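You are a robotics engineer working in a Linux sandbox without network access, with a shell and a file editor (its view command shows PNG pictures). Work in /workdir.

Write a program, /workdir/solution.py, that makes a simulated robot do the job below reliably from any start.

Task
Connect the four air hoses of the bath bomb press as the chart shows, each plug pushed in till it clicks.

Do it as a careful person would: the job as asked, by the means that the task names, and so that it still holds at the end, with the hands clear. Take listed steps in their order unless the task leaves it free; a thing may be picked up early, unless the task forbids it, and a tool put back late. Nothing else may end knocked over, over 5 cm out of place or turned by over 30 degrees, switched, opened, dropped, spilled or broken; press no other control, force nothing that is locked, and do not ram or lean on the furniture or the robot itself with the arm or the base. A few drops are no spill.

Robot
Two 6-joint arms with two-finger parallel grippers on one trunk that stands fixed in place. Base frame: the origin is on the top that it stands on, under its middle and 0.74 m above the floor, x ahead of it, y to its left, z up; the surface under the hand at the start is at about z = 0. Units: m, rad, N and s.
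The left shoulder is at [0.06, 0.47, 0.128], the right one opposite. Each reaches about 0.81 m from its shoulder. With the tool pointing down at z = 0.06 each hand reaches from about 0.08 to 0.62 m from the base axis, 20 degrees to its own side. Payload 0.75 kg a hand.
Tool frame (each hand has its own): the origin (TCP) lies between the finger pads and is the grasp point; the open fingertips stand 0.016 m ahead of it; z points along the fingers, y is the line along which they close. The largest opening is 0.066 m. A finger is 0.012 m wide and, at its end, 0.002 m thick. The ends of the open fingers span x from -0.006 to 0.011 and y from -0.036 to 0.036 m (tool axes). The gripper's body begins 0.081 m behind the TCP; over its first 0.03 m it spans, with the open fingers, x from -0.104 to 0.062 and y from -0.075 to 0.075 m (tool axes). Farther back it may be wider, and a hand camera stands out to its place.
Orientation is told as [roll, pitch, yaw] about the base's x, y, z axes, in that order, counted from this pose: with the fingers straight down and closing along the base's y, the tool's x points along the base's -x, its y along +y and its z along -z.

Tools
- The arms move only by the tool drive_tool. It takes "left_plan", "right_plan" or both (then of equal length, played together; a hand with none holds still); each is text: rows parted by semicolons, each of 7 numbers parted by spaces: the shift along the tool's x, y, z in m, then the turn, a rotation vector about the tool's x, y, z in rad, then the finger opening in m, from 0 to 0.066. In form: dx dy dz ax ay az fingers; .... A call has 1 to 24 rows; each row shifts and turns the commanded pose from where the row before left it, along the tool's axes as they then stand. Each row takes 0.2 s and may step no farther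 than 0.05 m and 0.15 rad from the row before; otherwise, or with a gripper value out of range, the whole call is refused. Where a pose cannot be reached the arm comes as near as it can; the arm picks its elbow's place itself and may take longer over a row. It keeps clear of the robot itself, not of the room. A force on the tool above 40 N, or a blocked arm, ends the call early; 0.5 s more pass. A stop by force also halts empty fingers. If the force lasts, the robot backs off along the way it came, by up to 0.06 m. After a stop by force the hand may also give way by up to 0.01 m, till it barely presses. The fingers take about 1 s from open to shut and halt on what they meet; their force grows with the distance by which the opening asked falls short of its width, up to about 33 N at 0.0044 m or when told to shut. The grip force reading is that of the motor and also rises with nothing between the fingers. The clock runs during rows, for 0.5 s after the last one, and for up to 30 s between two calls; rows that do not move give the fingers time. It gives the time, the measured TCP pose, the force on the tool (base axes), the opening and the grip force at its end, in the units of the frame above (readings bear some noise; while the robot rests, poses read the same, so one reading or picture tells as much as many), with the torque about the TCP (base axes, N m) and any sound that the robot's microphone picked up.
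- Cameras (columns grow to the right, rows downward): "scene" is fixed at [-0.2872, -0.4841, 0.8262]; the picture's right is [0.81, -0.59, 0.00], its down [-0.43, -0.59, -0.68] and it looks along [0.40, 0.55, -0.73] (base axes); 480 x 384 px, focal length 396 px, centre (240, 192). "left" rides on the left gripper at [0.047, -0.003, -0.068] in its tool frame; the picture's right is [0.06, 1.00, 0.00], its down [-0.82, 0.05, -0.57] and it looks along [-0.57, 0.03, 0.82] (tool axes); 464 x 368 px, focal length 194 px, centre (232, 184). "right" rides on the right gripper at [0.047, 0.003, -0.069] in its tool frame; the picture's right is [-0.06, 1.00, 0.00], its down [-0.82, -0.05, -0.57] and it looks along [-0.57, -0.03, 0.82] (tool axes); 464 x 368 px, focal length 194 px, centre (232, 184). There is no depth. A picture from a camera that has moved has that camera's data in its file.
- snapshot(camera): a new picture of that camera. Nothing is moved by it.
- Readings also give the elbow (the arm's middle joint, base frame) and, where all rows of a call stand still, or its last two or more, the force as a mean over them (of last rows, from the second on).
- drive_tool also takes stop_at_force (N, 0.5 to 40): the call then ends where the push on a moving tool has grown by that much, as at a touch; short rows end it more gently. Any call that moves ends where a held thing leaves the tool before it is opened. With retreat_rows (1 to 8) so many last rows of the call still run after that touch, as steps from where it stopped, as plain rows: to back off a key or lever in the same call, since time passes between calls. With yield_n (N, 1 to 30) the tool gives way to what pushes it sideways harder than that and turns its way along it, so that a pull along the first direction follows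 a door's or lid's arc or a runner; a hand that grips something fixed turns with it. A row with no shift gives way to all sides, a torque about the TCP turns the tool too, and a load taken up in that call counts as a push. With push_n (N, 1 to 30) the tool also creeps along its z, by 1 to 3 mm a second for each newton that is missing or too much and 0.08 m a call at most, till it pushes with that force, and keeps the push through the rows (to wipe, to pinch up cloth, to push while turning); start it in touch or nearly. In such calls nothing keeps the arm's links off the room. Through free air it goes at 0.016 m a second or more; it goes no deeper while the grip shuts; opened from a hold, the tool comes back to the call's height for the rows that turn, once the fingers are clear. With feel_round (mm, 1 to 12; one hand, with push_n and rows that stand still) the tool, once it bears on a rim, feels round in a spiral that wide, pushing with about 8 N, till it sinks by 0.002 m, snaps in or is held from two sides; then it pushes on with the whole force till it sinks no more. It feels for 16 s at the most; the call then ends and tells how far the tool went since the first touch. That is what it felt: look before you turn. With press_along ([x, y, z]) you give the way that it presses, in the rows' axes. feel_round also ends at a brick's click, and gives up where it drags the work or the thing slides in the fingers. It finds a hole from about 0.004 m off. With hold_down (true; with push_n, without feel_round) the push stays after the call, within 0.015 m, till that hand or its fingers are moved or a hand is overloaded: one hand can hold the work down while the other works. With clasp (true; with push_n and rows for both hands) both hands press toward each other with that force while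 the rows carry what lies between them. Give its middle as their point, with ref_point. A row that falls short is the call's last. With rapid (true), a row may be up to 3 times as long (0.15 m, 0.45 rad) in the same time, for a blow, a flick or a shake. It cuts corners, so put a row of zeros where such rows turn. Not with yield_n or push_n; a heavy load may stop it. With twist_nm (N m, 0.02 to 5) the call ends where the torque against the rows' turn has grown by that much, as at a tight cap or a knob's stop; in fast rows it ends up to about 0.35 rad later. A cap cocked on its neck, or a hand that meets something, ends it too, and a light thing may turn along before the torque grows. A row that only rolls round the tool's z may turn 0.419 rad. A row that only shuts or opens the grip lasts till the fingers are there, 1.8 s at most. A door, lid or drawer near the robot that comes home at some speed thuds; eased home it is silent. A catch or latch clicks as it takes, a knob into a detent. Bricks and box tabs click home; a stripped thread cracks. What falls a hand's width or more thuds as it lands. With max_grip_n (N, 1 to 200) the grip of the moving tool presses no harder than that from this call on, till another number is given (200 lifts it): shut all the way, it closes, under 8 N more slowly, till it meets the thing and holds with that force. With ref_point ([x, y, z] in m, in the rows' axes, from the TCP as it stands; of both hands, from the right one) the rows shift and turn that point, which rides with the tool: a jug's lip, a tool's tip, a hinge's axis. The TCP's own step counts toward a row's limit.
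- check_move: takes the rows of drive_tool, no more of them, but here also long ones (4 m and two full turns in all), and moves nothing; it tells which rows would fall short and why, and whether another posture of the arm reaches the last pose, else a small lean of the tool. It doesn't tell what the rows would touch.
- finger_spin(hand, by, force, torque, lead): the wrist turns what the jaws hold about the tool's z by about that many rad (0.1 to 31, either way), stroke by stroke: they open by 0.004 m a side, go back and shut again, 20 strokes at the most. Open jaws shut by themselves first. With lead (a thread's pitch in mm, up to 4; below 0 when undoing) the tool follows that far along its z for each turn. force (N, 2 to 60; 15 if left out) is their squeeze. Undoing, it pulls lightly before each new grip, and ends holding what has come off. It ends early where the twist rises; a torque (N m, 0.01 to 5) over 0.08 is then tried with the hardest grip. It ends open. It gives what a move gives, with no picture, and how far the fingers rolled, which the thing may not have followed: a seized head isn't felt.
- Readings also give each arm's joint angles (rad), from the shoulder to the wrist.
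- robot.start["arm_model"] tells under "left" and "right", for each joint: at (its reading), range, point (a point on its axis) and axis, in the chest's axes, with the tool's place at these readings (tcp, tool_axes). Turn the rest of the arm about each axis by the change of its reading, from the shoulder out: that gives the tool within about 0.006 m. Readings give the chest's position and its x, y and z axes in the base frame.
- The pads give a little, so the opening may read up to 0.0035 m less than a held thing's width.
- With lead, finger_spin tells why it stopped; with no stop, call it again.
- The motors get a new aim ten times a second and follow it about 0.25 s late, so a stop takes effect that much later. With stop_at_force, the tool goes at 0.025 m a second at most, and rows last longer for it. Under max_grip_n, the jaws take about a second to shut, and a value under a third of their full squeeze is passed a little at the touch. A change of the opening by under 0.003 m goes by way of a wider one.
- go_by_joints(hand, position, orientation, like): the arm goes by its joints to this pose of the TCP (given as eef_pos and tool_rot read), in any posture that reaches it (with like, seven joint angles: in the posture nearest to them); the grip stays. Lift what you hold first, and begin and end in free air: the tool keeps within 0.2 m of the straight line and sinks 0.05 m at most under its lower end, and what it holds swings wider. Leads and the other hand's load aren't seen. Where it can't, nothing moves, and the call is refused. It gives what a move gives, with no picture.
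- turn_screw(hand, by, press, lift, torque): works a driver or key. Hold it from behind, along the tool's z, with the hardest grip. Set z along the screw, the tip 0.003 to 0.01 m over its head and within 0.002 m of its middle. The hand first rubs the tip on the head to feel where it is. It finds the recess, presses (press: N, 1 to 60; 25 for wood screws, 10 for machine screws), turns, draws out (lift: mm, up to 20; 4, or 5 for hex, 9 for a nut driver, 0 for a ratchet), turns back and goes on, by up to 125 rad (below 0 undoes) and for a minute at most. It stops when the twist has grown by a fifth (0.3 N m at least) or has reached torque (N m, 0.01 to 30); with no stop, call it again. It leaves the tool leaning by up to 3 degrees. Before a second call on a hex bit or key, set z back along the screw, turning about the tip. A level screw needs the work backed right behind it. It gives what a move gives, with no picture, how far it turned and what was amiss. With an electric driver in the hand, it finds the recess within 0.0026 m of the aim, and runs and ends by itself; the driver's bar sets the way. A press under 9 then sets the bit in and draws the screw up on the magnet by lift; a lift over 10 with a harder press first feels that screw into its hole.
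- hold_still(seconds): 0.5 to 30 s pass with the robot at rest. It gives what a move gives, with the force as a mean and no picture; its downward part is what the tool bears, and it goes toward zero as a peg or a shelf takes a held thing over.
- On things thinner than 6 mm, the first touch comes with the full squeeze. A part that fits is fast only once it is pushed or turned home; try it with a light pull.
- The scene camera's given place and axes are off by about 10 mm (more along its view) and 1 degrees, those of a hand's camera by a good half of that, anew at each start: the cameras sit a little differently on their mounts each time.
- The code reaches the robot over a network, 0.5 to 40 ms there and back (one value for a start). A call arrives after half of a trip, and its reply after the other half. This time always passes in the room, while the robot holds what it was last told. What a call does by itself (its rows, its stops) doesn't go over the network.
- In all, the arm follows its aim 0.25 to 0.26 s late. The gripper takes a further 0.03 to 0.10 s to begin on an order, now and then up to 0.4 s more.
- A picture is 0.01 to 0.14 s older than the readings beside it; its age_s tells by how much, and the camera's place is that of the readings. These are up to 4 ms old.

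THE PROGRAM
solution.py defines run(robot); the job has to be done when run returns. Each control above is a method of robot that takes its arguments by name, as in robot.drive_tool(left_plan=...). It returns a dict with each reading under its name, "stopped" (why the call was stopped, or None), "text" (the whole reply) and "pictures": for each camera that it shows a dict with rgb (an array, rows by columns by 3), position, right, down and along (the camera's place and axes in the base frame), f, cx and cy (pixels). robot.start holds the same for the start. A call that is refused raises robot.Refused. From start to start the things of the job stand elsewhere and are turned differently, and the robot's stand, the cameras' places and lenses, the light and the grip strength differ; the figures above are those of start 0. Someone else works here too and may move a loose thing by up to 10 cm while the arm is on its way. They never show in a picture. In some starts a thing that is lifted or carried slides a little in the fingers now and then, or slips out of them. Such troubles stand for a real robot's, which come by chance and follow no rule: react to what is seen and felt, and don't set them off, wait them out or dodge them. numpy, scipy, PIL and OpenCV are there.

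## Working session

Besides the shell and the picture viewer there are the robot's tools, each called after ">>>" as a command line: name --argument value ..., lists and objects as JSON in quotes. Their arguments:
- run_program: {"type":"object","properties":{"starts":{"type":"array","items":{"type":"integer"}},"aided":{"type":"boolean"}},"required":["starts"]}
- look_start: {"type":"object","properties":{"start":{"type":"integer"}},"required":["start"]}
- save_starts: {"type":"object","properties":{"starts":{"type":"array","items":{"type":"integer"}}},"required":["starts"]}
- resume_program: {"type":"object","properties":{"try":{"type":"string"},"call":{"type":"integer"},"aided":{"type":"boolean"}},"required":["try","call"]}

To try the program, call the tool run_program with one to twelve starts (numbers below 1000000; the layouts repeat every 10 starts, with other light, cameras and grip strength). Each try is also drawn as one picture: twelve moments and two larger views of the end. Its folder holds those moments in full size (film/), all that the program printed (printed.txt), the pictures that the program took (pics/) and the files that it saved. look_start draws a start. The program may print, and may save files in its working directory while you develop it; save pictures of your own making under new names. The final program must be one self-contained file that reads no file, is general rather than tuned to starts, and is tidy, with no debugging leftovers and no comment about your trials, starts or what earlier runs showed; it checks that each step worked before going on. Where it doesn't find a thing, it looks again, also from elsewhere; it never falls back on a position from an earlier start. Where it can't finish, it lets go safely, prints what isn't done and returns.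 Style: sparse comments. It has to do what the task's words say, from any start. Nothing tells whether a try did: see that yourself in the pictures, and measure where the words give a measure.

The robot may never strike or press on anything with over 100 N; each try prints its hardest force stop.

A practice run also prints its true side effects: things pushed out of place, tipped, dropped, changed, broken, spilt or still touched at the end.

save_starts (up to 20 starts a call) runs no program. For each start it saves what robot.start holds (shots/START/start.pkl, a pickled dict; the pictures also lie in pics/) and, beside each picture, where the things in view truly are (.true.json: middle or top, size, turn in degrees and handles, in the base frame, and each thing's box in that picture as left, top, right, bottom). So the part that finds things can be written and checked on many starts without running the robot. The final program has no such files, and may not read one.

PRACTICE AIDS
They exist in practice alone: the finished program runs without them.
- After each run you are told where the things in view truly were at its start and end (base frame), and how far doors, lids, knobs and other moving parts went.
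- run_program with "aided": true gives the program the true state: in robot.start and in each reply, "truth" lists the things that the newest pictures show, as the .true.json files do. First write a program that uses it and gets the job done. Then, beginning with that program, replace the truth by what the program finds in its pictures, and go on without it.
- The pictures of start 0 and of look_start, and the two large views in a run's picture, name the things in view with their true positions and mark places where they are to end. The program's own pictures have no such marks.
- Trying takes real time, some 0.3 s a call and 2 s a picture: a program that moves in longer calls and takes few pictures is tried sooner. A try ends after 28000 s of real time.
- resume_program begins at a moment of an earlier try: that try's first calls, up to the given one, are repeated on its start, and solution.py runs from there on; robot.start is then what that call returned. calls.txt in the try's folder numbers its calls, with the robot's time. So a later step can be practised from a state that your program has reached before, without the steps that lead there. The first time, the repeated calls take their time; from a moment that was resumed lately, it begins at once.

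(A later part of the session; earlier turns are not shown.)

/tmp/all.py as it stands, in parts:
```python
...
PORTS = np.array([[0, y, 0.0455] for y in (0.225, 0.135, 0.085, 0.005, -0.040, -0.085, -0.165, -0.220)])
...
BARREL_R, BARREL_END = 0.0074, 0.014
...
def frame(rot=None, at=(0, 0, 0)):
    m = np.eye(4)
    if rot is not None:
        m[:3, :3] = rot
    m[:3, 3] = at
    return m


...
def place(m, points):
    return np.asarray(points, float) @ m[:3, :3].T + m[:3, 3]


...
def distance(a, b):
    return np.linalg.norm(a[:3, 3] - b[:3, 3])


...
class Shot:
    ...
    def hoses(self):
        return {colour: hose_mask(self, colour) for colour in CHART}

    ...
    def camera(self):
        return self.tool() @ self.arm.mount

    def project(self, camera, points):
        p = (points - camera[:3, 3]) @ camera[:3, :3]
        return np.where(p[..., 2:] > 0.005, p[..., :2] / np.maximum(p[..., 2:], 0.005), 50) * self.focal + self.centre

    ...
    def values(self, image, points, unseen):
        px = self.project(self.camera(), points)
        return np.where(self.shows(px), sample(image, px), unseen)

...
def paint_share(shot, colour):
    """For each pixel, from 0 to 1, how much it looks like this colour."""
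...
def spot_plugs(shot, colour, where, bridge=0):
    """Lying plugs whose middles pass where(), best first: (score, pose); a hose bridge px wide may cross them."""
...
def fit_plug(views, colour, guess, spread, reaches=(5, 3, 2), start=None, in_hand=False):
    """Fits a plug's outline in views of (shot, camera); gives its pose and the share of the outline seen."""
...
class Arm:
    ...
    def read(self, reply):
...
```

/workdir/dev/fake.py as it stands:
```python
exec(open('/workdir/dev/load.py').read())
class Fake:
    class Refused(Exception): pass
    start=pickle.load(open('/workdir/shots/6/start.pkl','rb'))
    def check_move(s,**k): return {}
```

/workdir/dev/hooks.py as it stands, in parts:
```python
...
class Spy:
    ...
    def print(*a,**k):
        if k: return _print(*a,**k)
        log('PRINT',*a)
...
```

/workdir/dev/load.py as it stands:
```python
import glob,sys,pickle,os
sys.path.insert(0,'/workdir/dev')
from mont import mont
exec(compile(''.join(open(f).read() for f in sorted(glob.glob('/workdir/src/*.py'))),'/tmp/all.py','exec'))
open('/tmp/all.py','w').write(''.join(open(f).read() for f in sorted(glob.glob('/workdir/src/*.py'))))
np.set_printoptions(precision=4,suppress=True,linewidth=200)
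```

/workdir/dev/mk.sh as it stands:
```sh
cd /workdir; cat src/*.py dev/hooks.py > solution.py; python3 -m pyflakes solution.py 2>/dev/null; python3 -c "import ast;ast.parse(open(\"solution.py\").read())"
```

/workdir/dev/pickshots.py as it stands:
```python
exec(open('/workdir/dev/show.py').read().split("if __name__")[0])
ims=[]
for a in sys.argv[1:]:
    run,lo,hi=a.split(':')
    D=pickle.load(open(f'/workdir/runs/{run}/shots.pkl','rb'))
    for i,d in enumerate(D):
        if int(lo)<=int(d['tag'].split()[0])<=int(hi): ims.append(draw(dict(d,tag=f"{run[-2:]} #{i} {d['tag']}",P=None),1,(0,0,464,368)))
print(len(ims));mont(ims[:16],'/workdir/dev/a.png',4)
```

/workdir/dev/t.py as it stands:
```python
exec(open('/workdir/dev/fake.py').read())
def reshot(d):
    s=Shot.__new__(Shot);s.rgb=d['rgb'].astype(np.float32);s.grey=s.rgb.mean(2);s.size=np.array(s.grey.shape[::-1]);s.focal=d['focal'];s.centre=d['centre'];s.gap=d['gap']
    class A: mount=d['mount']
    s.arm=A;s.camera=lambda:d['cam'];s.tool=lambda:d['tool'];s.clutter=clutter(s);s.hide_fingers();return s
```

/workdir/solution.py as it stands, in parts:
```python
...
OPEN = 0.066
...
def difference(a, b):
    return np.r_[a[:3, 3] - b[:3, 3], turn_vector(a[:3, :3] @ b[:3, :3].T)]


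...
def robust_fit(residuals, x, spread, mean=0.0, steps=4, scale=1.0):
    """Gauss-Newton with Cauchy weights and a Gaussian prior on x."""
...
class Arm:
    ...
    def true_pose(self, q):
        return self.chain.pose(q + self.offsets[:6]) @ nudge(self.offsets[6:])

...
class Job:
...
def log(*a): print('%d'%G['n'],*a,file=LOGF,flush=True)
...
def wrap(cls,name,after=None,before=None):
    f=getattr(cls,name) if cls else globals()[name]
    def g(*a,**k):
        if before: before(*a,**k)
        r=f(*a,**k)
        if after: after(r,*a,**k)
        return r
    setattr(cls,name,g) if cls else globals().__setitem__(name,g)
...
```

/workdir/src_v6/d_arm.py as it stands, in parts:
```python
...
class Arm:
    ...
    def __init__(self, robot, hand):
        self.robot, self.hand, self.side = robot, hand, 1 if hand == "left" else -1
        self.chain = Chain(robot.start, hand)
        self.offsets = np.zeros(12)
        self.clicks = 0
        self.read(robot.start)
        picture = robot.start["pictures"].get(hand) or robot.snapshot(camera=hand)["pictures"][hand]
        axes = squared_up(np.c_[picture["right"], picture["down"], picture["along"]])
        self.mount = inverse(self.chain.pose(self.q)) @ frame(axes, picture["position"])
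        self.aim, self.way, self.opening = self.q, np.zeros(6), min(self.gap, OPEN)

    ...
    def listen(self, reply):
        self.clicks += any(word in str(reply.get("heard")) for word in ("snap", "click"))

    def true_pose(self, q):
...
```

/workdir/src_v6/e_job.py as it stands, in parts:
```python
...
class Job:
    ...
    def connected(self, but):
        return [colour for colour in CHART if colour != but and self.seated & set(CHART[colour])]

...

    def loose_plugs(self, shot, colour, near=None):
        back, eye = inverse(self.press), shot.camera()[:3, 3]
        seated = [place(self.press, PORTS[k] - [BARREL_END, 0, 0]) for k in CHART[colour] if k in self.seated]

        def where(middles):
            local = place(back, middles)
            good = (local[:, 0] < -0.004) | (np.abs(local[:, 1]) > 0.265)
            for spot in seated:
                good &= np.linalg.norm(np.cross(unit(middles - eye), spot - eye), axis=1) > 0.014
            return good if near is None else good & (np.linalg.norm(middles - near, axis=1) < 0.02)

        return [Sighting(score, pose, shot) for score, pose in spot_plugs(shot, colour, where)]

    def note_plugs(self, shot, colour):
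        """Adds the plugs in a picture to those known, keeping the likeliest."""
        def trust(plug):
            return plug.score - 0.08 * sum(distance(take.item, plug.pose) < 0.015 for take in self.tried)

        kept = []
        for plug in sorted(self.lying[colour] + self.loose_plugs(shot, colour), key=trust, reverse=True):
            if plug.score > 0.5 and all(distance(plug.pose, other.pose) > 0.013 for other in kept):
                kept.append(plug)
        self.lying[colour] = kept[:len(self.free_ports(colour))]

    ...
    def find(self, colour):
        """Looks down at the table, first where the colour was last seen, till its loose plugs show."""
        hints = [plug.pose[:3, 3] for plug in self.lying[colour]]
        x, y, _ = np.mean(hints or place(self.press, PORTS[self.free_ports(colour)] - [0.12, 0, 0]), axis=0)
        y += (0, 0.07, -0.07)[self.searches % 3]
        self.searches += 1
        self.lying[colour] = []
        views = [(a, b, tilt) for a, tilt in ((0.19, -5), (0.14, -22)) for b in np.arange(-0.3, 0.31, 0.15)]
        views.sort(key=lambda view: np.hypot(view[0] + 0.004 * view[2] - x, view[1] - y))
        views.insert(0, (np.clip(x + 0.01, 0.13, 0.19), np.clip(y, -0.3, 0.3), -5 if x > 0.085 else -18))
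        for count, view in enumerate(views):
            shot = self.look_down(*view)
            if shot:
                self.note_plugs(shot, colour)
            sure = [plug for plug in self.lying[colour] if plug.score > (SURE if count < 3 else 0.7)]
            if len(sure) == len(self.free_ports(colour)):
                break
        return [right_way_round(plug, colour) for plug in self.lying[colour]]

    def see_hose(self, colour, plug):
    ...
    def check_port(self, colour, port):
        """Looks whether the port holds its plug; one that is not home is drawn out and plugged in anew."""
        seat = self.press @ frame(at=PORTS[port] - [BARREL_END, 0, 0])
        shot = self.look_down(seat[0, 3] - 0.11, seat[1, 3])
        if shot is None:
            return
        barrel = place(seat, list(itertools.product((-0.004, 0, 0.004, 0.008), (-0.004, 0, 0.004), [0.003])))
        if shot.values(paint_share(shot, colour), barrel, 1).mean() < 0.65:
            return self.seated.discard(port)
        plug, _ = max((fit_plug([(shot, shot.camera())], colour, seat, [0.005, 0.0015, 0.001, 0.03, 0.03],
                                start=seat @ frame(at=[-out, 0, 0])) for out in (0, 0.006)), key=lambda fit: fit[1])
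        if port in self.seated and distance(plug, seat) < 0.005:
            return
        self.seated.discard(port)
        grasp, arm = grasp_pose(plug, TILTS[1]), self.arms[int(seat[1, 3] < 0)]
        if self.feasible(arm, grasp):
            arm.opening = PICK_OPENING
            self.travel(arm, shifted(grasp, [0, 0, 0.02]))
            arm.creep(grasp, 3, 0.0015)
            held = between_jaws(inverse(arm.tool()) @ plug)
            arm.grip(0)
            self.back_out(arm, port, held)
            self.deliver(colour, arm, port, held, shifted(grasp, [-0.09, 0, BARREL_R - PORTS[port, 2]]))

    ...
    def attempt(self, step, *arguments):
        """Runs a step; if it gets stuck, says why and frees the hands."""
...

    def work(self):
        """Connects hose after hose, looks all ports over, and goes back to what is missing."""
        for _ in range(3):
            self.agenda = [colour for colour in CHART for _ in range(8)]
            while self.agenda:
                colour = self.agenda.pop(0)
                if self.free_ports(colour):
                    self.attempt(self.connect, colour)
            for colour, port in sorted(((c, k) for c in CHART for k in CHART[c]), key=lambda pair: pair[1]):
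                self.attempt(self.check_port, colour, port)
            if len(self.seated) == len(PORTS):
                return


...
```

```bash
cd /workdir && grep -v "creep\|bear\|guarded\|fit #\|  port\|  held\|at mouth\|room\|  short" runs/030_start120566/log.txt | cut -c1-190 | head -88; python3 dev/pickshots.py 030_start120566:175:450 >/dev/null; python3 - <<'E'
exec(open('/workdir/dev/show.py').read().split("if __name__")[0])
D=pickle.load(open('/workdir/runs/030_start120566/shots.pkl','rb'))
ks=[k for k,d in enumerate(D) if 195<=int(d['tag'].split()[0])<=450]
print([(k,D[k]['tag']) for k in ks])
E
```

```text
31 press (325.4 84.3 0.0 y-4 p0.0) [array([-0.1, -0.2, -0.1,  2.3, -1.6,  0.7]), array([-0.4, -0.1,  0.3, -0.9,  1.5, -0.3])] [array([ 0. ,  0.8, -0.7]), array([-1.1, -0.3, -0.8])] {'black':
35 find #14 black ['0.95(196.5 154.5 7.4 y75 p0.0)', '0.93(157.5 165.0 7.4 y75 p0.0)'] []
42   pinned None 18 (196.5 154.5 7.4 y75 p0.0)
42   pinned None 23 (157.5 165.0 7.4 y75 p0.0)
45 choose ('left', '(196.5 154.5 7.4 y75 p0.0)', 0, 1)
45 take left (196.5 154.5 7.4 y75 p0.0) 0 25 plug 2.6
54 pick (x8.0 y-0.0 z11.6 tilt22.8 yaw-0.0) 0.0137 [-1.5  6.3  3. ]
66 HEARD snap
69   pushed True
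69 insert True
69 PRINT black plug clicked into regulator IN
74 find #21 black ['0.98(154.5 172.5 7.4 y60 p0.0)'] []
77   pinned None 11 (154.5 172.5 7.4 y60 p0.0)
79 choose ('left', '(154.5 172.5 7.4 y60 p0.0)', 0, 0)
79 take left (154.5 172.5 7.4 y60 p0.0) 0 25 plug 2.5
87 pick (x-1.5 y0.0 z15.4 tilt22.8 yaw0.0) 0.0137 [-0.6 -0.6  3.4]
99 HEARD snap
102   pushed True
102 insert True
102 PRINT black plug clicked into compressor OUT
107 find #27 yellow ['1.00(249.0 60.0 7.4 y45 p0.0)', '1.00(225.0 90.0 7.4 y30 p0.0)'] []
113   pinned None 20 (249.0 60.0 7.4 y45 p0.0)
113   pinned None 19 (225.0 90.0 7.4 y30 p0.0)
115 choose ('left', '(249.0 60.0 7.4 y45 p0.0)', 0, 3)
115 take left (249.0 60.0 7.4 y45 p0.0) 0 25 plug 2.5
123 pick (x4.1 y0.0 z13.3 tilt24.3 yaw-0.0) 0.0137 [ 0.3 -0.1  4.2]
135 HEARD snap
138   pushed True
138 insert True
138 PRINT yellow plug clicked into valve P
143 find #34 yellow ['1.00(253.5 120.0 7.4 y30 p0.0)'] []
143   pinned None 21 (253.5 120.0 7.4 y30 p0.0)
145 choose ('left', '(253.5 120.0 7.4 y30 p0.0)', -10, 2)
145 take left (253.5 120.0 7.4 y30 p0.0) -10 25 plug 2.3
153 pick (x3.9 y0.0 z14.1 tilt25.3 yaw0.0) 0.0137 [ 1.6 -0.3  4.4]
167 HEARD snap
170   pushed True
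170 insert True
170 PRINT yellow plug clicked into regulator OUT
175 find #39 red ['1.00(114.0 217.5 7.4 y120 p0.0)', '1.00(97.5 177.0 7.4 y-150 p0.0)'] []
181   pinned 8 23 (114.0 217.5 7.4 y120 p0.0)
181   pinned None 4 (97.5 177.0 7.4 y-150 p0.0)
181 DRAW OUT
184 take right (194.7 1.0 3.0 y40 p-0.0) 0 0 hose 0.0
186   hose #42 0.82 (193.2 2.7 3.0 y24 p-0.0)
189   hose #43 0.83 (193.5 2.0 3.0 y16 p-0.0)
198 pick (x3.5 y0.2 z14.3 tilt0.0 yaw0.0) 0.0014 [ 0.3  2.3 10.5]
200 set down (218.0 -203.9 16.6 y40 p0.0) 0.0014
202 drawn True
212 find #46 red ['0.93(207.0 55.5 7.4 y112 p0.0)', '0.88(229.5 42.0 7.4 y82 p0.0)'] []
212   pinned None 23 (207.0 55.5 7.4 y112 p0.0)
212   pinned None 22 (229.5 42.0 7.4 y82 p0.0)
214 choose ('left', '(207.0 55.5 7.4 y112 p0.0)', 20, 4)
214 take left (207.0 55.5 7.4 y112 p0.0) 20 25 plug 6.3
224 pick (x6.0 y0.0 z11.3 tilt23.2 yaw-0.0) 0.0137 [1.1 0.3 3.4]
236 HEARD snap
239   pushed True
239 insert True
239 PRINT red plug clicked into valve A
244 find #51 red ['0.90(264.0 75.0 7.4 y90 p0.0)'] []
248   pinned None 20 (264.0 75.0 7.4 y90 p0.0)
250 choose ('right', '(264.0 75.0 7.4 y90 p0.0)', -30, 7)
250 take right (264.0 75.0 7.4 y90 p0.0) -30 25 plug 5.7
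261 pick None 0.0367 [-1.2  3.3 12.9]
278 find #60 red ['0.90(262.5 73.5 7.4 y82 p0.0)'] []
281   pinned None 23 (262.5 73.5 7.4 y82 p0.0)
286 choose ('right', '(262.5 73.5 7.4 y82 p0.0)', -20, 7)
286 take right (262.5 73.5 7.4 y82 p0.0) -20 25 plug 4.5
296 pick None 0.0349 [-1.   0.5 11.9]
314 find #69 red ['0.97(261.0 79.5 7.4 y82 p0.0)'] []
314   pinned None 19 (261.0 79.5 7.4 y82 p0.0)
314 choose None
314 LAY ASIDE
321 take left (254.5 -4.2 3.0 y79 p-0.0) 0 0 hose 3.2
323   hose #71 1.00 (250.1 -3.3 3.0 y86 p0.0)
326   hose #72 1.00 (250.1 -3.3 3.0 y90 p0.0)
334 pick (x-1.5 y1.3 z14.2 tilt0.4 yaw-0.0) 0.0029 [ 0.   2.4 14.6]
335 STOPPED stopped in row 10 (left hand): the force on the tool passed its limit at 40 N (the readings are from after the stop); the commanded pose is now the measured one
335 PRINT red stuck: stopped in row 10 (left hand): the force on the tool passed its limit at 40 N (the readings are from after the stop); the commanded pose is now the measured one
341 find #73 red ['0.85(274.5 22.5 7.4 y82 p0.0)'] []
344   pinned None 22 (274.5 22.5 7.4 y82 p0.0)
344 choose None
344 LAY ASIDE
352 take left (274.5 22.5 7.4 y82 p0.0) -15 5 plug 7.3
363 pick (x3.9 y0.0 z11.3 tilt13.3 yaw0.0) 0.0137 [ 2.2 -3.7  6.1]
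364 STOPPED stopped in row 5 (left hand): the force on the tool changed by as much as was asked; the commanded pose now lies on the row's line, as far along as the tool got
364 PRINT red stuck: stopped in row 5 (left hand): the force on the tool changed by as much as was asked; the commanded pose now lies on the row's line, as far along as the tool got
378 find #82 red ['0.77(279.0 34.5 7.4 y75 p0.0)'] []
[(44, '206 look_down'), (45, '209 look_down'), (46, '212 look_down'), (47, '217 pick_plug'), (48, '219 pick_plug'), (49, '222 pick_plug'), (50, '228 line_up'), (51, '244 look_down'), (52, '248 look_down'), (53, '252 pick_plug'), (54, '255 pick_plug'), (55, '259 pick_plug'), (56, '266 look_down'), (57, '269 look_down'), (58, '272 look_down'), (59, '275 look_down'), (60, '278 look_down'), (61, '281 look_down'), (62, '288 pick_plug'), (63, '291 pick_plug'), (64, '294 pick_plug'), (65, '300 look_down'), (66, '303 look_down'), (67, '307 look_down'), (68, '311 look_down'), (69, '314 look_down'), (70, '317 look_down'), (71, '323 pick_hose'), (72, '326 pick_hose'), (73, '341 look_down'), (74, '344 look_down'), (75, '348 look_down'), (76, '354 pick_plug'), (77, '358 pick_plug'), (78, '361 pick_plug'), (79, '369 look_down'), (80, '372 look_down'), (81, '375 look_down'), (82, '378 look_down'), (83, '381 look_down'), (84, '386 pick_plug'), (85, '390 look_down'), (86, '393 look_down'), (87, '396 look_down'), (88, '400 look_down'), (89, '403 look_down'), (90, '407 look_down'), (91, '410 look_down'), (92, '414 look_down'), (93, '418 look_down'), (94, '422 look_down'), (95, '425 look_down'), (96, '429 look_down'), (97, '435 pick_hose'), (98, '438 pick_hose')]
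```

```bash
cd /workdir && python3 dev/pickshots.py 030_start120566:206:212 030_start120566:244:259 030_start120566:314:326 030_start120566:341:344 030_start120566:435:438
```

```text
16
```

View /workdir/dev/a.png

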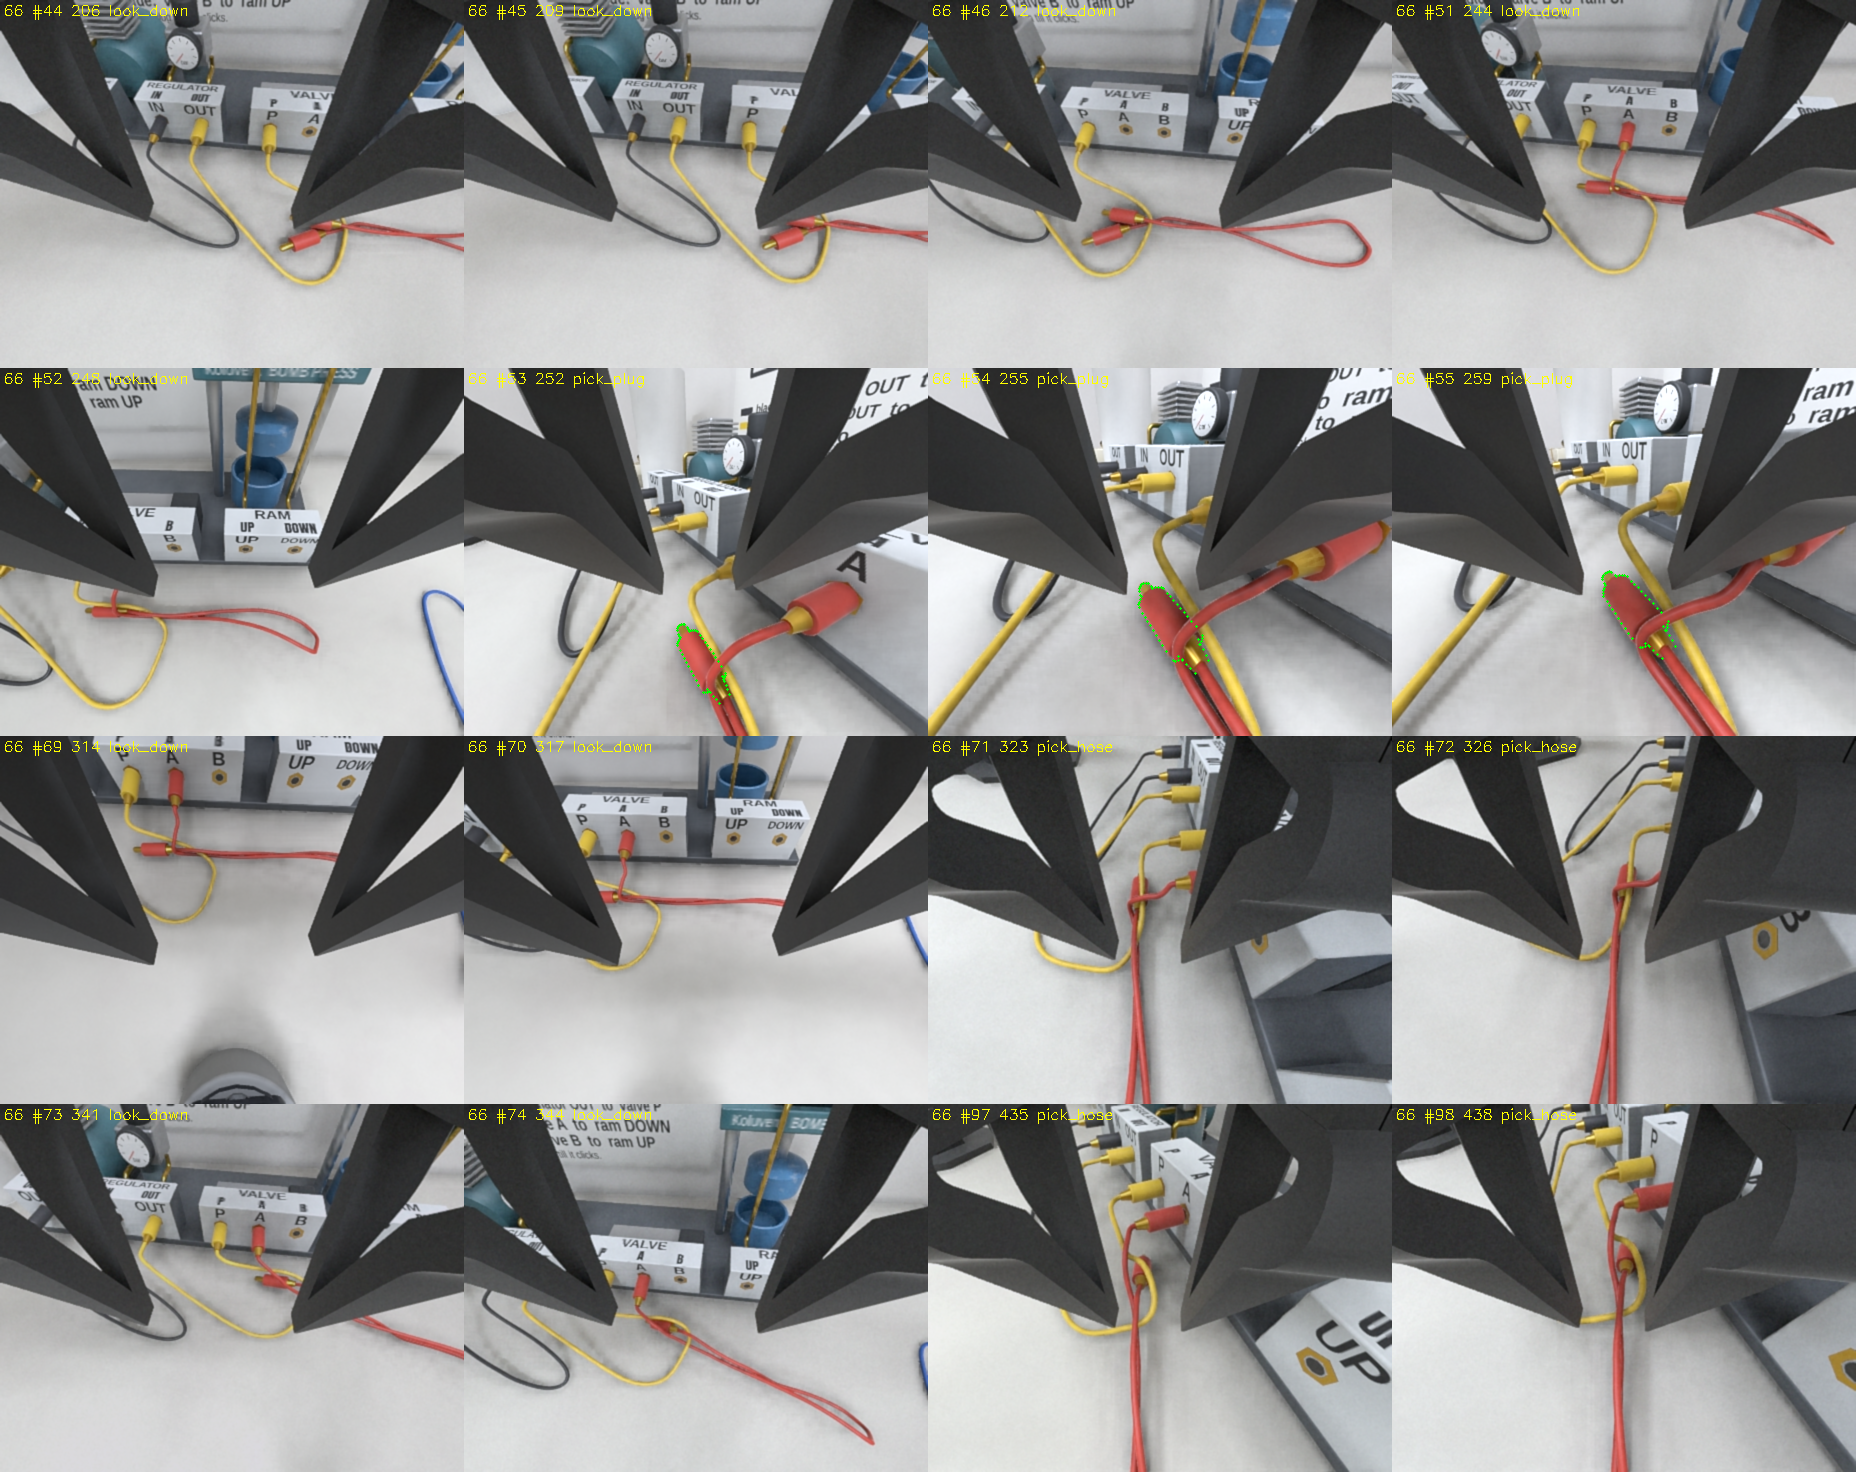

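```bash
cd /workdir && python3 - <<'E'
def sub(p,a,b):
    s=open(p).read();assert s.count(a)==1,(p,a,s.count(a));open(p,'w').write(s.replace(a,b))
p='src/e_job.py'
sub(p,'def loose_plugs(self, shot, colour, near=None):','def loose_plugs(self, shot, colour, near=None, bridge=0):')
sub(p,'spot_plugs(shot, colour, where)]','spot_plugs(shot, colour, where, bridge)]')
sub(p,'def note_plugs(self, shot, colour):','def note_plugs(self, shot, colour, bridge=0):')
sub(p,'''        kept = []
        for plug in sorted(self.lying[colour] + self.loose_plugs(shot, colour), key=trust, reverse=True):
''','''        kept = []
        for plug in sorted(self.lying[colour] + self.loose_plugs(shot, colour, bridge=bridge), key=trust, reverse=True):
''')
sub(p,'''        self.lying[colour] = []
        views =''','''        self.lying[colour], shots = [], []
        views =''')
sub(p,'''            if shot:
                self.note_plugs(shot, colour)
            sure''','''            if shot:
                shots.append(shot)
                self.note_plugs(shot, colour)
            sure''')
sub(p,'''                break
        return [right_way_round''','''                break
        for shot in () if sure else shots:
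            self.note_plugs(shot, colour, bridge=10)
        return [right_way_round''')
sub(p,'''    def work(self):
''','''    def look_over(self):
        for port, colour in sorted((port, colour) for colour in CHART for port in CHART[colour]):
            self.attempt(self.check_port, colour, port)
        for arm in self.arms:
            arm.heard_pop = False

    def work(self):
''')
sub(p,'''            for colour, port in sorted(((c, k) for c in CHART for k in CHART[c]), key=lambda pair: pair[1]):
                self.attempt(self.check_port, colour, port)
            if len''','''                if any(arm.heard_pop for arm in self.arms):
                    self.look_over()
            self.look_over()
            if len''')
sub(p,'for _ in range(8)]','for _ in range(12)]')
p='src/d_arm.py'
sub(p,'        self.clicks = 0\n','        self.clicks, self.heard_pop = 0, False\n')
sub(p,'''        self.clicks += any(word in str(reply.get("heard")) for word in ("snap", "click"))
''','''        heard = str(reply.get("heard"))
        self.clicks += "snap" in heard or "click" in heard
        self.heard_pop |= "pop" in heard
''')
E
bash dev/mk.sh; awk 'length>120' src/*.py; python3 -m pyflakes <(cat src/*.py) 2>&1 | head; sed -n '/def work/,$p' src/e_job.py; grep -n "" runs/030_start120566/calls.txt | sed -n 768,774p
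```

```text
python3.13: No module named pyflakes
    def work(self):
        """Connects hose after hose, looks all ports over, and goes back to what is missing."""
        for _ in range(3):
            self.agenda = [colour for colour in CHART for _ in range(12)]
            while self.agenda:
                colour = self.agenda.pop(0)
                if self.free_ports(colour):
                    self.attempt(self.connect, colour)
                if any(arm.heard_pop for arm in self.arms):
                    self.look_over()
            self.look_over()
            if len(self.seated) == len(PORTS):
                return


def run(robot):
    job = Job(robot)
    for higher in (0, 0.04):
        if job.press is None:
            job.attempt(lambda: job.survey(higher))
    if job.press is not None:
        job.work()
    for arm in job.arms:
        job.attempt(lambda: job.park(arm))
    missing = [f"{colour} plug in {PORT_NAMES[port]}" for colour in CHART for port in job.free_ports(colour)]
    print("Not done: " + ", ".join(missing) if missing else "All four hoses are connected.")
768:768 951.1 s drive_tool
769:769 952.0 s drive_tool
770:770 953.4 s drive_tool
771:771 954.5 s drive_tool
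772:772 957.9 s drive_tool
773:773 957.9 s check_move
774:774 961.0 s drive_tool
```

```bash
cd /workdir && bash dev/mk.sh && cat >> solution.py <<'E'
wrap(Job,'survey',lambda r,s,*a:(s.seated.update(range(8)),s.look_over()))
E
```

```text
(no output)
```

>>> resume_program --try "030_start120566" --call 772

```text
start 120566: the program ran to its end; ended at 1028 s after 62 calls; force stops 1, the hardest at 40 N; side effects: none; picture: runs/031_start120566/film.png
truly, at the start (base frame, m): black air hose middle [0.139, 0.051, 0.005]; black hose plug middle [0.155, 0.169, 0.007], turned -15.0 degrees; black hose plug middle [0.193, 0.159, 0.007], turned -15.0 degrees; yellow air hose middle [0.175, -0.038, 0.006]; yellow hose plug middle [0.204, 0.076, 0.007], turned -22.0 degrees; yellow hose plug middle [0.241, 0.061, 0.007], turned -22.0 degrees; red air hose middle [0.134, 0.01, 0.004]; red hose plug middle [0.063, 0.142, 0.007], turned 22.0 degrees; red hose plug middle [0.101, 0.156, 0.007], turned 21.0 degrees; blue air hose middle [0.197, -0.298, 0.003]; blue hose plug middle [0.091, -0.296, 0.007], turned 80.0 degrees; blue hose plug middle [0.1, -0.254, 0.007], turned 78.0 degrees; kitchen roll middle [0.434, 0.49, 0.115], turned 110.0 degrees; bath bomb press middle [0.411, 0.084, 0.144], turned -93.0 degrees
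truly, at the end (base frame, m): black air hose middle [0.24, 0.212, 0.021]; black hose plug middle [0.325, 0.314, 0.045], turned -92.0 degrees; black hose plug middle [0.319, 0.225, 0.045], turned -92.0 degrees; yellow air hose middle [0.261, 0.056, 0.028]; yellow hose plug middle [0.315, 0.174, 0.045], turned -91.0 degrees; yellow hose plug middle [0.309, 0.095, 0.045], turned -92.0 degrees; red air hose middle [0.199, -0.175, 0.015]; red hose plug middle [0.244, -0.033, 0.008], turned -4.0 degrees; red hose plug middle [0.298, -0.129, 0.045], turned -94.0 degrees; blue air hose middle [0.211, -0.055, 0.028]; blue hose plug middle [0.306, 0.005, 0.045], turned -94.0 degrees; blue hose plug middle [0.301, -0.075, 0.045], turned -93.0 degrees; kitchen roll middle [0.434, 0.49, 0.115], turned 110.0 degrees; bath bomb press middle [0.411, 0.084, 0.144], turned -93.0 degrees; box lid middle [0.444, 0.64, 0.057], turned -95.0 degrees; gift box middle [0.444, 0.64, 0.029], turned -95.0 degrees
seated 0 cpu 4
```

```bash
cd /workdir && cat runs/031_start120566/log.txt | cut -c1-250 | head -40; cat runs/031_start120566/printed.txt; tail -70 runs/031_start120566/calls.txt | head -5
```

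```text
31 PRINT stuck: the press was not seen
61 PRINT stuck: the press was not seen
62 PRINT Not done: black plug in compressor OUT, black plug in regulator IN, yellow plug in regulator OUT, yellow plug in valve P, red plug in valve A, red plug in ram DOWN, blue plug in valve B, blue plug in ram UP
seated 0 cpu 4
765 948.3 s drive_tool
766 949.2 s drive_tool
767 950.2 s drive_tool
768 951.1 s drive_tool
769 952.0 s drive_tool
```

```bash
cd /workdir && cat > dev/resume_hook.py <<'E'
import sys,pickle,numpy as np
run=sys.argv[1];SH=pickle.load(open(f'/workdir/runs/{run}/shots.pkl','rb'))
out={}
for h in('left','right'):
    D=[d for d in SH if d['hand']==h and d['P'] is not None][:25]
    out[h]=([d['q'].tolist() for d in D],[d['tool'].tolist() for d in D],D[0]['mount'].tolist())
print('KNOWN=',out);print('KNOWN_P=',SH[-1]['P'].tolist())
print('''
def _survey(s,higher):
    for a in s.arms:
        qs,ts,m=KNOWN[a.hand];a.mount=np.array(m)
        def f(v):
            a.offsets=v.copy();return np.concatenate([difference(a.true_pose(np.array(q)),np.array(t)) for q,t in zip(qs,ts)])*1e4
        a.offsets=robust_fit(f,np.zeros(12),[1]*12,steps=8,scale=1e4);log('fit',np.abs(f(a.offsets)).max());a.opening=OPEN
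    s.press=np.array(KNOWN_P);s.seated.update(range(8));s.look_over()
Job.survey=_survey
''')
E
bash dev/mk.sh && python3 dev/resume_hook.py 030_start120566 >> solution.py
```

```text
(no output)
```

>>> resume_program --try "030_start120566" --call 772

```text
start 120566: the program ran to its end; ended at 1200 s after 265 calls; force stops 0; side effects: none; picture: runs/032_start120566/film.png
truly, at the start (base frame, m): black air hose middle [0.139, 0.051, 0.005]; black hose plug middle [0.155, 0.169, 0.007], turned -15.0 degrees; black hose plug middle [0.193, 0.159, 0.007], turned -15.0 degrees; yellow air hose middle [0.175, -0.038, 0.006]; yellow hose plug middle [0.204, 0.076, 0.007], turned -22.0 degrees; yellow hose plug middle [0.241, 0.061, 0.007], turned -22.0 degrees; red air hose middle [0.134, 0.01, 0.004]; red hose plug middle [0.063, 0.142, 0.007], turned 22.0 degrees; red hose plug middle [0.101, 0.156, 0.007], turned 21.0 degrees; blue air hose middle [0.197, -0.298, 0.003]; blue hose plug middle [0.091, -0.296, 0.007], turned 80.0 degrees; blue hose plug middle [0.1, -0.254, 0.007], turned 78.0 degrees; kitchen roll middle [0.434, 0.49, 0.115], turned 110.0 degrees; bath bomb press middle [0.411, 0.084, 0.144], turned -93.0 degrees
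truly, at the end (base frame, m): black air hose middle [0.24, 0.212, 0.021]; black hose plug middle [0.325, 0.314, 0.045], turned -92.0 degrees; black hose plug middle [0.319, 0.225, 0.045], turned -91.0 degrees; yellow air hose middle [0.275, 0.079, 0.034]; yellow hose plug middle [0.315, 0.174, 0.045], turned -92.0 degrees; yellow hose plug middle [0.309, 0.095, 0.045], turned -92.0 degrees; red air hose middle [0.219, -0.07, 0.024]; red hose plug middle [0.309, 0.05, 0.045], turned -94.0 degrees; red hose plug middle [0.298, -0.129, 0.045], turned -94.0 degrees; blue air hose middle [0.23, 0.003, 0.025]; blue hose plug middle [0.306, 0.005, 0.045], turned -94.0 degrees; blue hose plug middle [0.301, -0.075, 0.044], turned -92.0 degrees; kitchen roll middle [0.434, 0.49, 0.115], turned 110.0 degrees; bath bomb press middle [0.411, 0.084, 0.144], turned -93.0 degrees; box lid middle [0.444, 0.64, 0.057], turned -95.0 degrees; gift box middle [0.444, 0.64, 0.029], turned -95.0 degrees
seated 7 cpu 17
```

```bash
cd /workdir && grep -v "creep\|bear\|guarded\|  port\|  held\|at mouth\|room\|  short" runs/032_start120566/log.txt | cut -c1-190
```

```text
2 fit 8.163449196440779e-07
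2 fit 1.0956034868635667e-06
5   fit #0 (328.1 310.1 45.5 y-4 p0.4) 0.77 []
5   fit #0 (328.1 310.1 45.5 y-4 p0.4) 0.77 []
5 checked 0 True
8   fit #1 (322.6 220.0 45.4 y-4 p-0.0) 0.68 []
8   fit #1 (322.6 220.0 45.4 y-4 p0.0) 0.68 []
8 checked 1 True
11   fit #2 (317.6 169.6 44.9 y-3 p-1.5) 0.86 []
11   fit #2 (317.4 169.6 44.8 y-3 p-2.2) 0.88 []
11 checked 2 True
14   fit #3 (310.1 90.0 44.9 y-3 p-1.9) 0.84 []
14   fit #3 (310.0 90.0 44.9 y-3 p-2.2) 0.90 []
14 checked 3 True
17 checked 4 False
20   fit #5 (304.7 0.9 45.2 y-4 p-0.2) 0.66 []
20   fit #5 (304.7 0.9 45.2 y-4 p-0.3) 0.64 []
20 checked 5 True
24   fit #6 (298.5 -79.3 45.1 y-4 p-0.3) 0.67 []
24   fit #6 (298.4 -79.3 45.2 y-4 p-0.3) 0.65 []
24 checked 6 True
27   fit #7 (295.6 -133.9 45.0 y-5 p-0.9) 0.84 []
27   fit #7 (295.6 -133.9 45.0 y-5 p-0.9) 0.84 []
27 checked 7 True
66 find #18 red ['0.68(243.0 -37.5 7.4 y90 p0.0)'] []
66   pinned 0 4 (243.0 -37.5 7.4 y90 p0.0)
66 DRAW OUT
66 drawn False
68 choose ('right', '(243.0 -37.5 7.4 y90 p0.0)', -20, 4)
68 take right (243.0 -37.5 7.4 y90 p0.0) -20 25 plug 6.2
70   fit #19 (243.5 -37.0 6.2 y86 p2.9) 0.86 []
72   fit #20 (243.4 -37.5 7.2 y86 p1.4) 0.87 []
75   fit #21 (243.2 -37.7 7.9 y85 p0.6) 0.85 []
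77 pick (x6.3 y-0.0 z14.0 tilt24.8 yaw0.0) 0.0137 [-0.7 -1.6  4.8]
80   fit #22 (x5.2 y-0.2 z14.0 tilt24.7 yaw0.4) from (x6.3 y-0.0 z14.0 tilt24.8 yaw0.0) (277.8 47.5 43.1 y-4 p-0.2) 0.78 []
89 HEARD snap
92   pushed True
92 insert True
92 PRINT red plug clicked into valve A
98   fit #23 (328.6 310.1 45.4 y-4 p0.2) 0.74 []
98   fit #23 (328.6 310.1 45.5 y-4 p0.2) 0.74 []
98 checked 0 True
101   fit #24 (322.4 220.5 45.3 y-4 p-0.0) 0.68 []
101   fit #24 (322.4 220.5 45.4 y-4 p0.0) 0.68 []
101 checked 1 True
104   fit #25 (317.4 169.7 44.9 y-3 p-1.4) 0.86 []
104   fit #25 (317.3 169.7 44.9 y-3 p-2.1) 0.88 []
104 checked 2 True
107   fit #26 (310.2 90.4 45.0 y-3 p-1.7) 0.86 []
107   fit #26 (310.2 90.4 45.0 y-3 p-1.9) 0.90 []
107 checked 3 True
110 checked 4 False
113   fit #28 (304.9 0.9 45.2 y-5 p-0.4) 0.68 []
113   fit #28 (304.4 0.9 45.2 y-4 p-0.3) 0.66 []
113 checked 5 True
117   fit #29 (298.1 -78.9 45.0 y-4 p-0.4) 0.73 []
117   fit #29 (298.0 -78.9 45.0 y-4 p-0.3) 0.73 []
117 checked 6 True
120   fit #30 (295.5 -133.8 45.0 y-5 p-0.7) 0.84 []
120   fit #30 (295.4 -133.8 45.0 y-5 p-0.5) 0.84 []
120 checked 7 True
159 find #41 red [] []
159 DRAW INTO SIGHT
168 DRAW OUT
168 drawn False
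168 PRINT red stuck: no loose plug was seen
172   fit #45 (327.6 310.2 45.6 y-4 p0.6) 0.79 []
172   fit #45 (327.4 310.2 45.6 y-4 p0.7) 0.81 []
172 checked 0 True
175   fit #46 (322.6 220.2 45.3 y-4 p-0.2) 0.68 []
175   fit #46 (322.6 220.2 45.3 y-4 p-0.2) 0.68 []
175 checked 1 True
178   fit #47 (317.2 169.7 45.0 y-3 p-1.0) 0.86 []
178   fit #47 (317.1 169.6 45.0 y-3 p-1.3) 0.88 []
178 checked 2 True
181   fit #48 (310.2 90.1 45.0 y-3 p-1.9) 0.88 []
181   fit #48 (310.1 90.1 45.0 y-3 p-2.0) 0.88 []
181 checked 3 True
184 checked 4 False
187   fit #50 (304.8 0.4 45.2 y-4 p-0.3) 0.62 []
187   fit #50 (304.6 0.4 45.2 y-4 p-0.3) 0.64 []
187 checked 5 True
191   fit #51 (298.1 -79.2 45.0 y-4 p-0.6) 0.73 []
191   fit #51 (298.0 -79.2 45.0 y-4 p-0.5) 0.71 []
191 checked 6 True
194   fit #52 (295.5 -134.0 44.9 y-5 p-0.8) 0.84 []
194   fit #52 (295.4 -133.9 45.0 y-5 p-0.8) 0.84 []
194 checked 7 True
229 find #63 red [] []
229 DRAW INTO SIGHT
238 DRAW OUT
238 drawn False
238 PRINT red stuck: no loose plug was seen
242   fit #67 (328.0 310.1 45.4 y-4 p0.3) 0.74 []
242   fit #67 (328.0 310.1 45.4 y-4 p0.3) 0.74 []
242 checked 0 True
245   fit #68 (322.3 220.2 45.4 y-4 p0.0) 0.70 []
245   fit #68 (322.3 220.2 45.4 y-4 p0.0) 0.70 []
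245 checked 1 True
248   fit #69 (317.1 169.8 44.9 y-3 p-1.1) 0.86 []
248   fit #69 (317.0 169.8 44.8 y-3 p-1.7) 0.88 []
248 checked 2 True
251   fit #70 (309.8 90.0 45.0 y-3 p-1.8) 0.88 []
251   fit #70 (309.8 90.0 44.9 y-3 p-1.9) 0.88 []
251 checked 3 True
254 checked 4 False
257   fit #72 (304.2 0.9 45.2 y-4 p-0.3) 0.68 []
257   fit #72 (304.0 0.9 45.2 y-4 p-0.2) 0.66 []
257 checked 5 True
261   fit #73 (298.0 -78.7 45.0 y-4 p-0.4) 0.73 []
261   fit #73 (298.0 -78.8 45.0 y-4 p-0.4) 0.73 []
261 checked 6 True
264   fit #74 (295.3 -134.3 45.0 y-5 p-0.6) 0.84 []
264   fit #74 (295.3 -134.3 45.0 y-5 p-0.6) 0.84 []
264 checked 7 True
265 PRINT Not done: red plug in valve A
```

```bash
cd /workdir && python3 - <<'E'
exec(open('/workdir/dev/t.py').read())
SH=pickle.load(open('/workdir/runs/032_start120566/shots.pkl','rb'))
ims=[]
for k in (4,27,49,71):
    d=SH[k];s=reshot(d);seat=d['P']@frame(at=PORTS[4]-[BARREL_END,0,0])
    barrel = place(seat, list(itertools.product((-0.004, 0, 0.004, 0.008), (-0.004, 0, 0.004), [0.003])))
    print(k,s.values(paint_share(s,'red'),barrel,1).mean(),s.values(s.clutter,barrel,1).mean())
    c=s.project(s.camera(),seat[None,:3,3])[0].round().astype(int)
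    im=cv2.resize((np.clip(s.rgb[...,::-1]*.85,0,1)*255).astype(np.uint8)[c[1]-40:c[1]+60,c[0]-60:c[0]+60],None,fx=4,fy=4,interpolation=cv2.INTER_CUBIC)
    for p in s.project(s.camera(),barrel): cv2.circle(im,tuple(((p-c+[60,40]+.5)*4).astype(int)),1,(0,255,0),-1)
    ims.append(im)
cv2.imwrite('/workdir/dev/a.png',np.hstack(ims))
E
```

```text
4 0.0 0.2064696
27 0.58561236 1.0
49 0.59867954 1.0
71 0.61046225 1.0
```

View /workdir/dev/a.png

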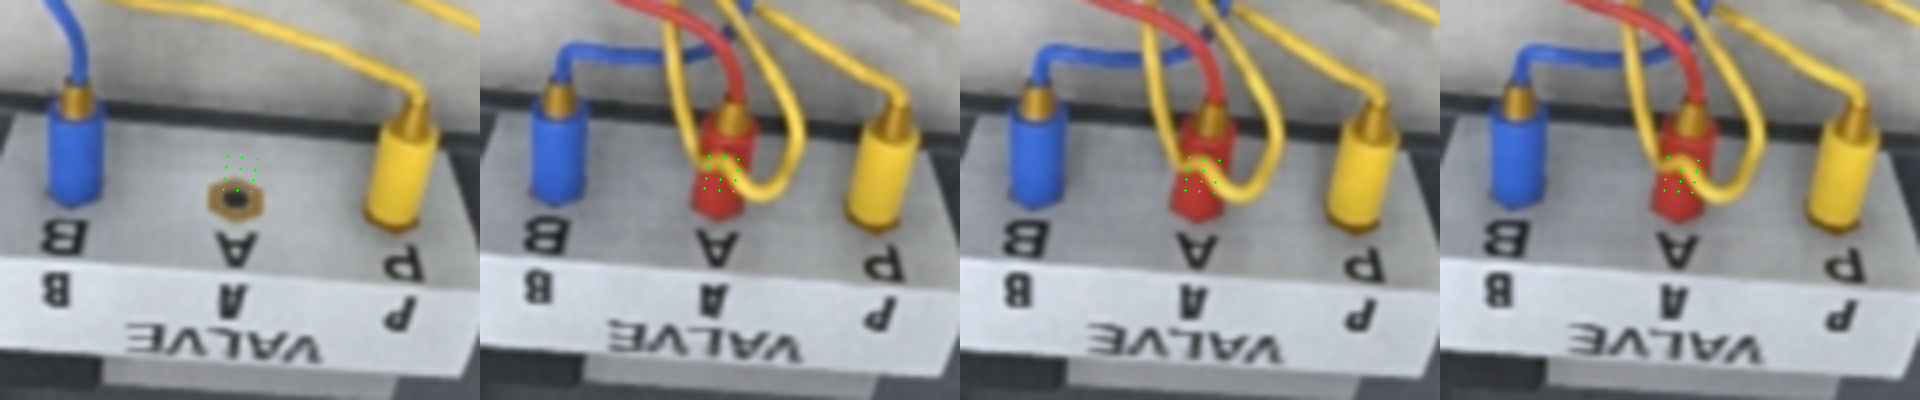

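```bash
cd /workdir && python3 dev/pickshots.py 032_start120566:104:113; python3 - <<'E'
import pickle,numpy as np
np.set_printoptions(precision=2,suppress=True)
SH=pickle.load(open('/workdir/runs/032_start120566/shots.pkl','rb'))
for k in (4,27): print(SH[k]['hand'],SH[k]['q'],'\n',SH[k]['cam'])
E
```

```text
4
left [1.21 0.35 1.4  0.04 1.47 1.19] 
 [[-0.05  0.86  0.51  0.16]
 [ 1.    0.04  0.04  0.04]
 [ 0.02  0.51 -0.86  0.21]
 [ 0.    0.    0.    1.  ]]
left [1.22 0.34 1.41 0.04 1.46 1.19] 
 [[-0.06  0.86  0.51  0.16]
 [ 1.    0.04  0.04  0.04]
 [ 0.01  0.51 -0.86  0.21]
 [ 0.    0.    0.    1.  ]]
```

View /workdir/dev/a.png

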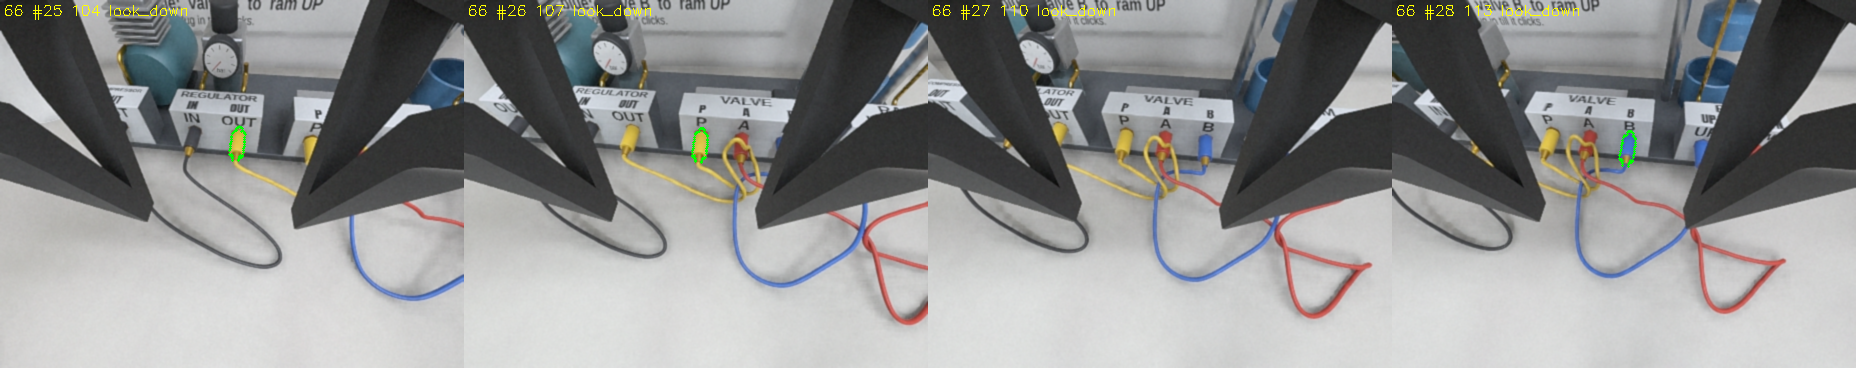

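```bash
cd /workdir && python3 - <<'E'
def sub(p,a,b):
    s=open(p).read();assert s.count(a)==1,(p,a,s.count(a));open(p,'w').write(s.replace(a,b))
p='src/e_job.py'
sub(p,'''        if shot.values(paint_share(shot, colour), barrel, 1).mean() < 0.65:
''','''        covered = sum(shot.values(shot.hoses[other], barrel, 0).mean() for other in self.connected(colour))
        if shot.values(paint_share(shot, colour), barrel, 1).mean() < max(0.65 * (1 - covered), 0.3):
''')
E
bash dev/mk.sh; python3 - <<'E'
exec(open('/workdir/dev/t.py').read())
SH=pickle.load(open('/workdir/runs/032_start120566/shots.pkl','rb'))
for k in (4,27,49,71):
    d=SH[k];s=reshot(d);seat=d['P']@frame(at=PORTS[4]-[BARREL_END,0,0])
    barrel = place(seat, list(itertools.product((-0.004, 0, 0.004, 0.008), (-0.004, 0, 0.004), [0.003])))
    print(k,s.values(paint_share(s,'red'),barrel,1).mean(),[s.values(s.hoses[o],barrel,0).mean() for o in ('black','yellow','blue')])
    for out in (0,.006):
        p,sh=fit_plug([(s,s.camera())],'red',seat,[0.005, 0.0015, 0.001, 0.03, 0.03],start=seat@frame(at=[-out,0,0]));print('  ',distance(p,seat),sh)
E
```

```text
4 0.0 [np.float32(0.0), np.float32(0.0), np.float32(0.0)]
   0.001524620024247386 0.23636363636363636
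   0.0014602013056916048 0.21818181818181817
27 0.58561236 [np.float32(0.0), np.float32(0.56254965), np.float32(0.0)]
   0.0011837421358437121 0.7924528301886793
   0.0011572073818810627 0.7924528301886793
49 0.59867954 [np.float32(0.0), np.float32(0.632122), np.float32(0.0)]
   0.0011934430049552608 0.7735849056603774
   0.0011870891057277214 0.7735849056603774
71 0.61046225 [np.float32(0.0), np.float32(0.6249144), np.float32(0.0)]
   0.0012730187079434158 0.7547169811320755
   0.0012341416681071842 0.7547169811320755
```

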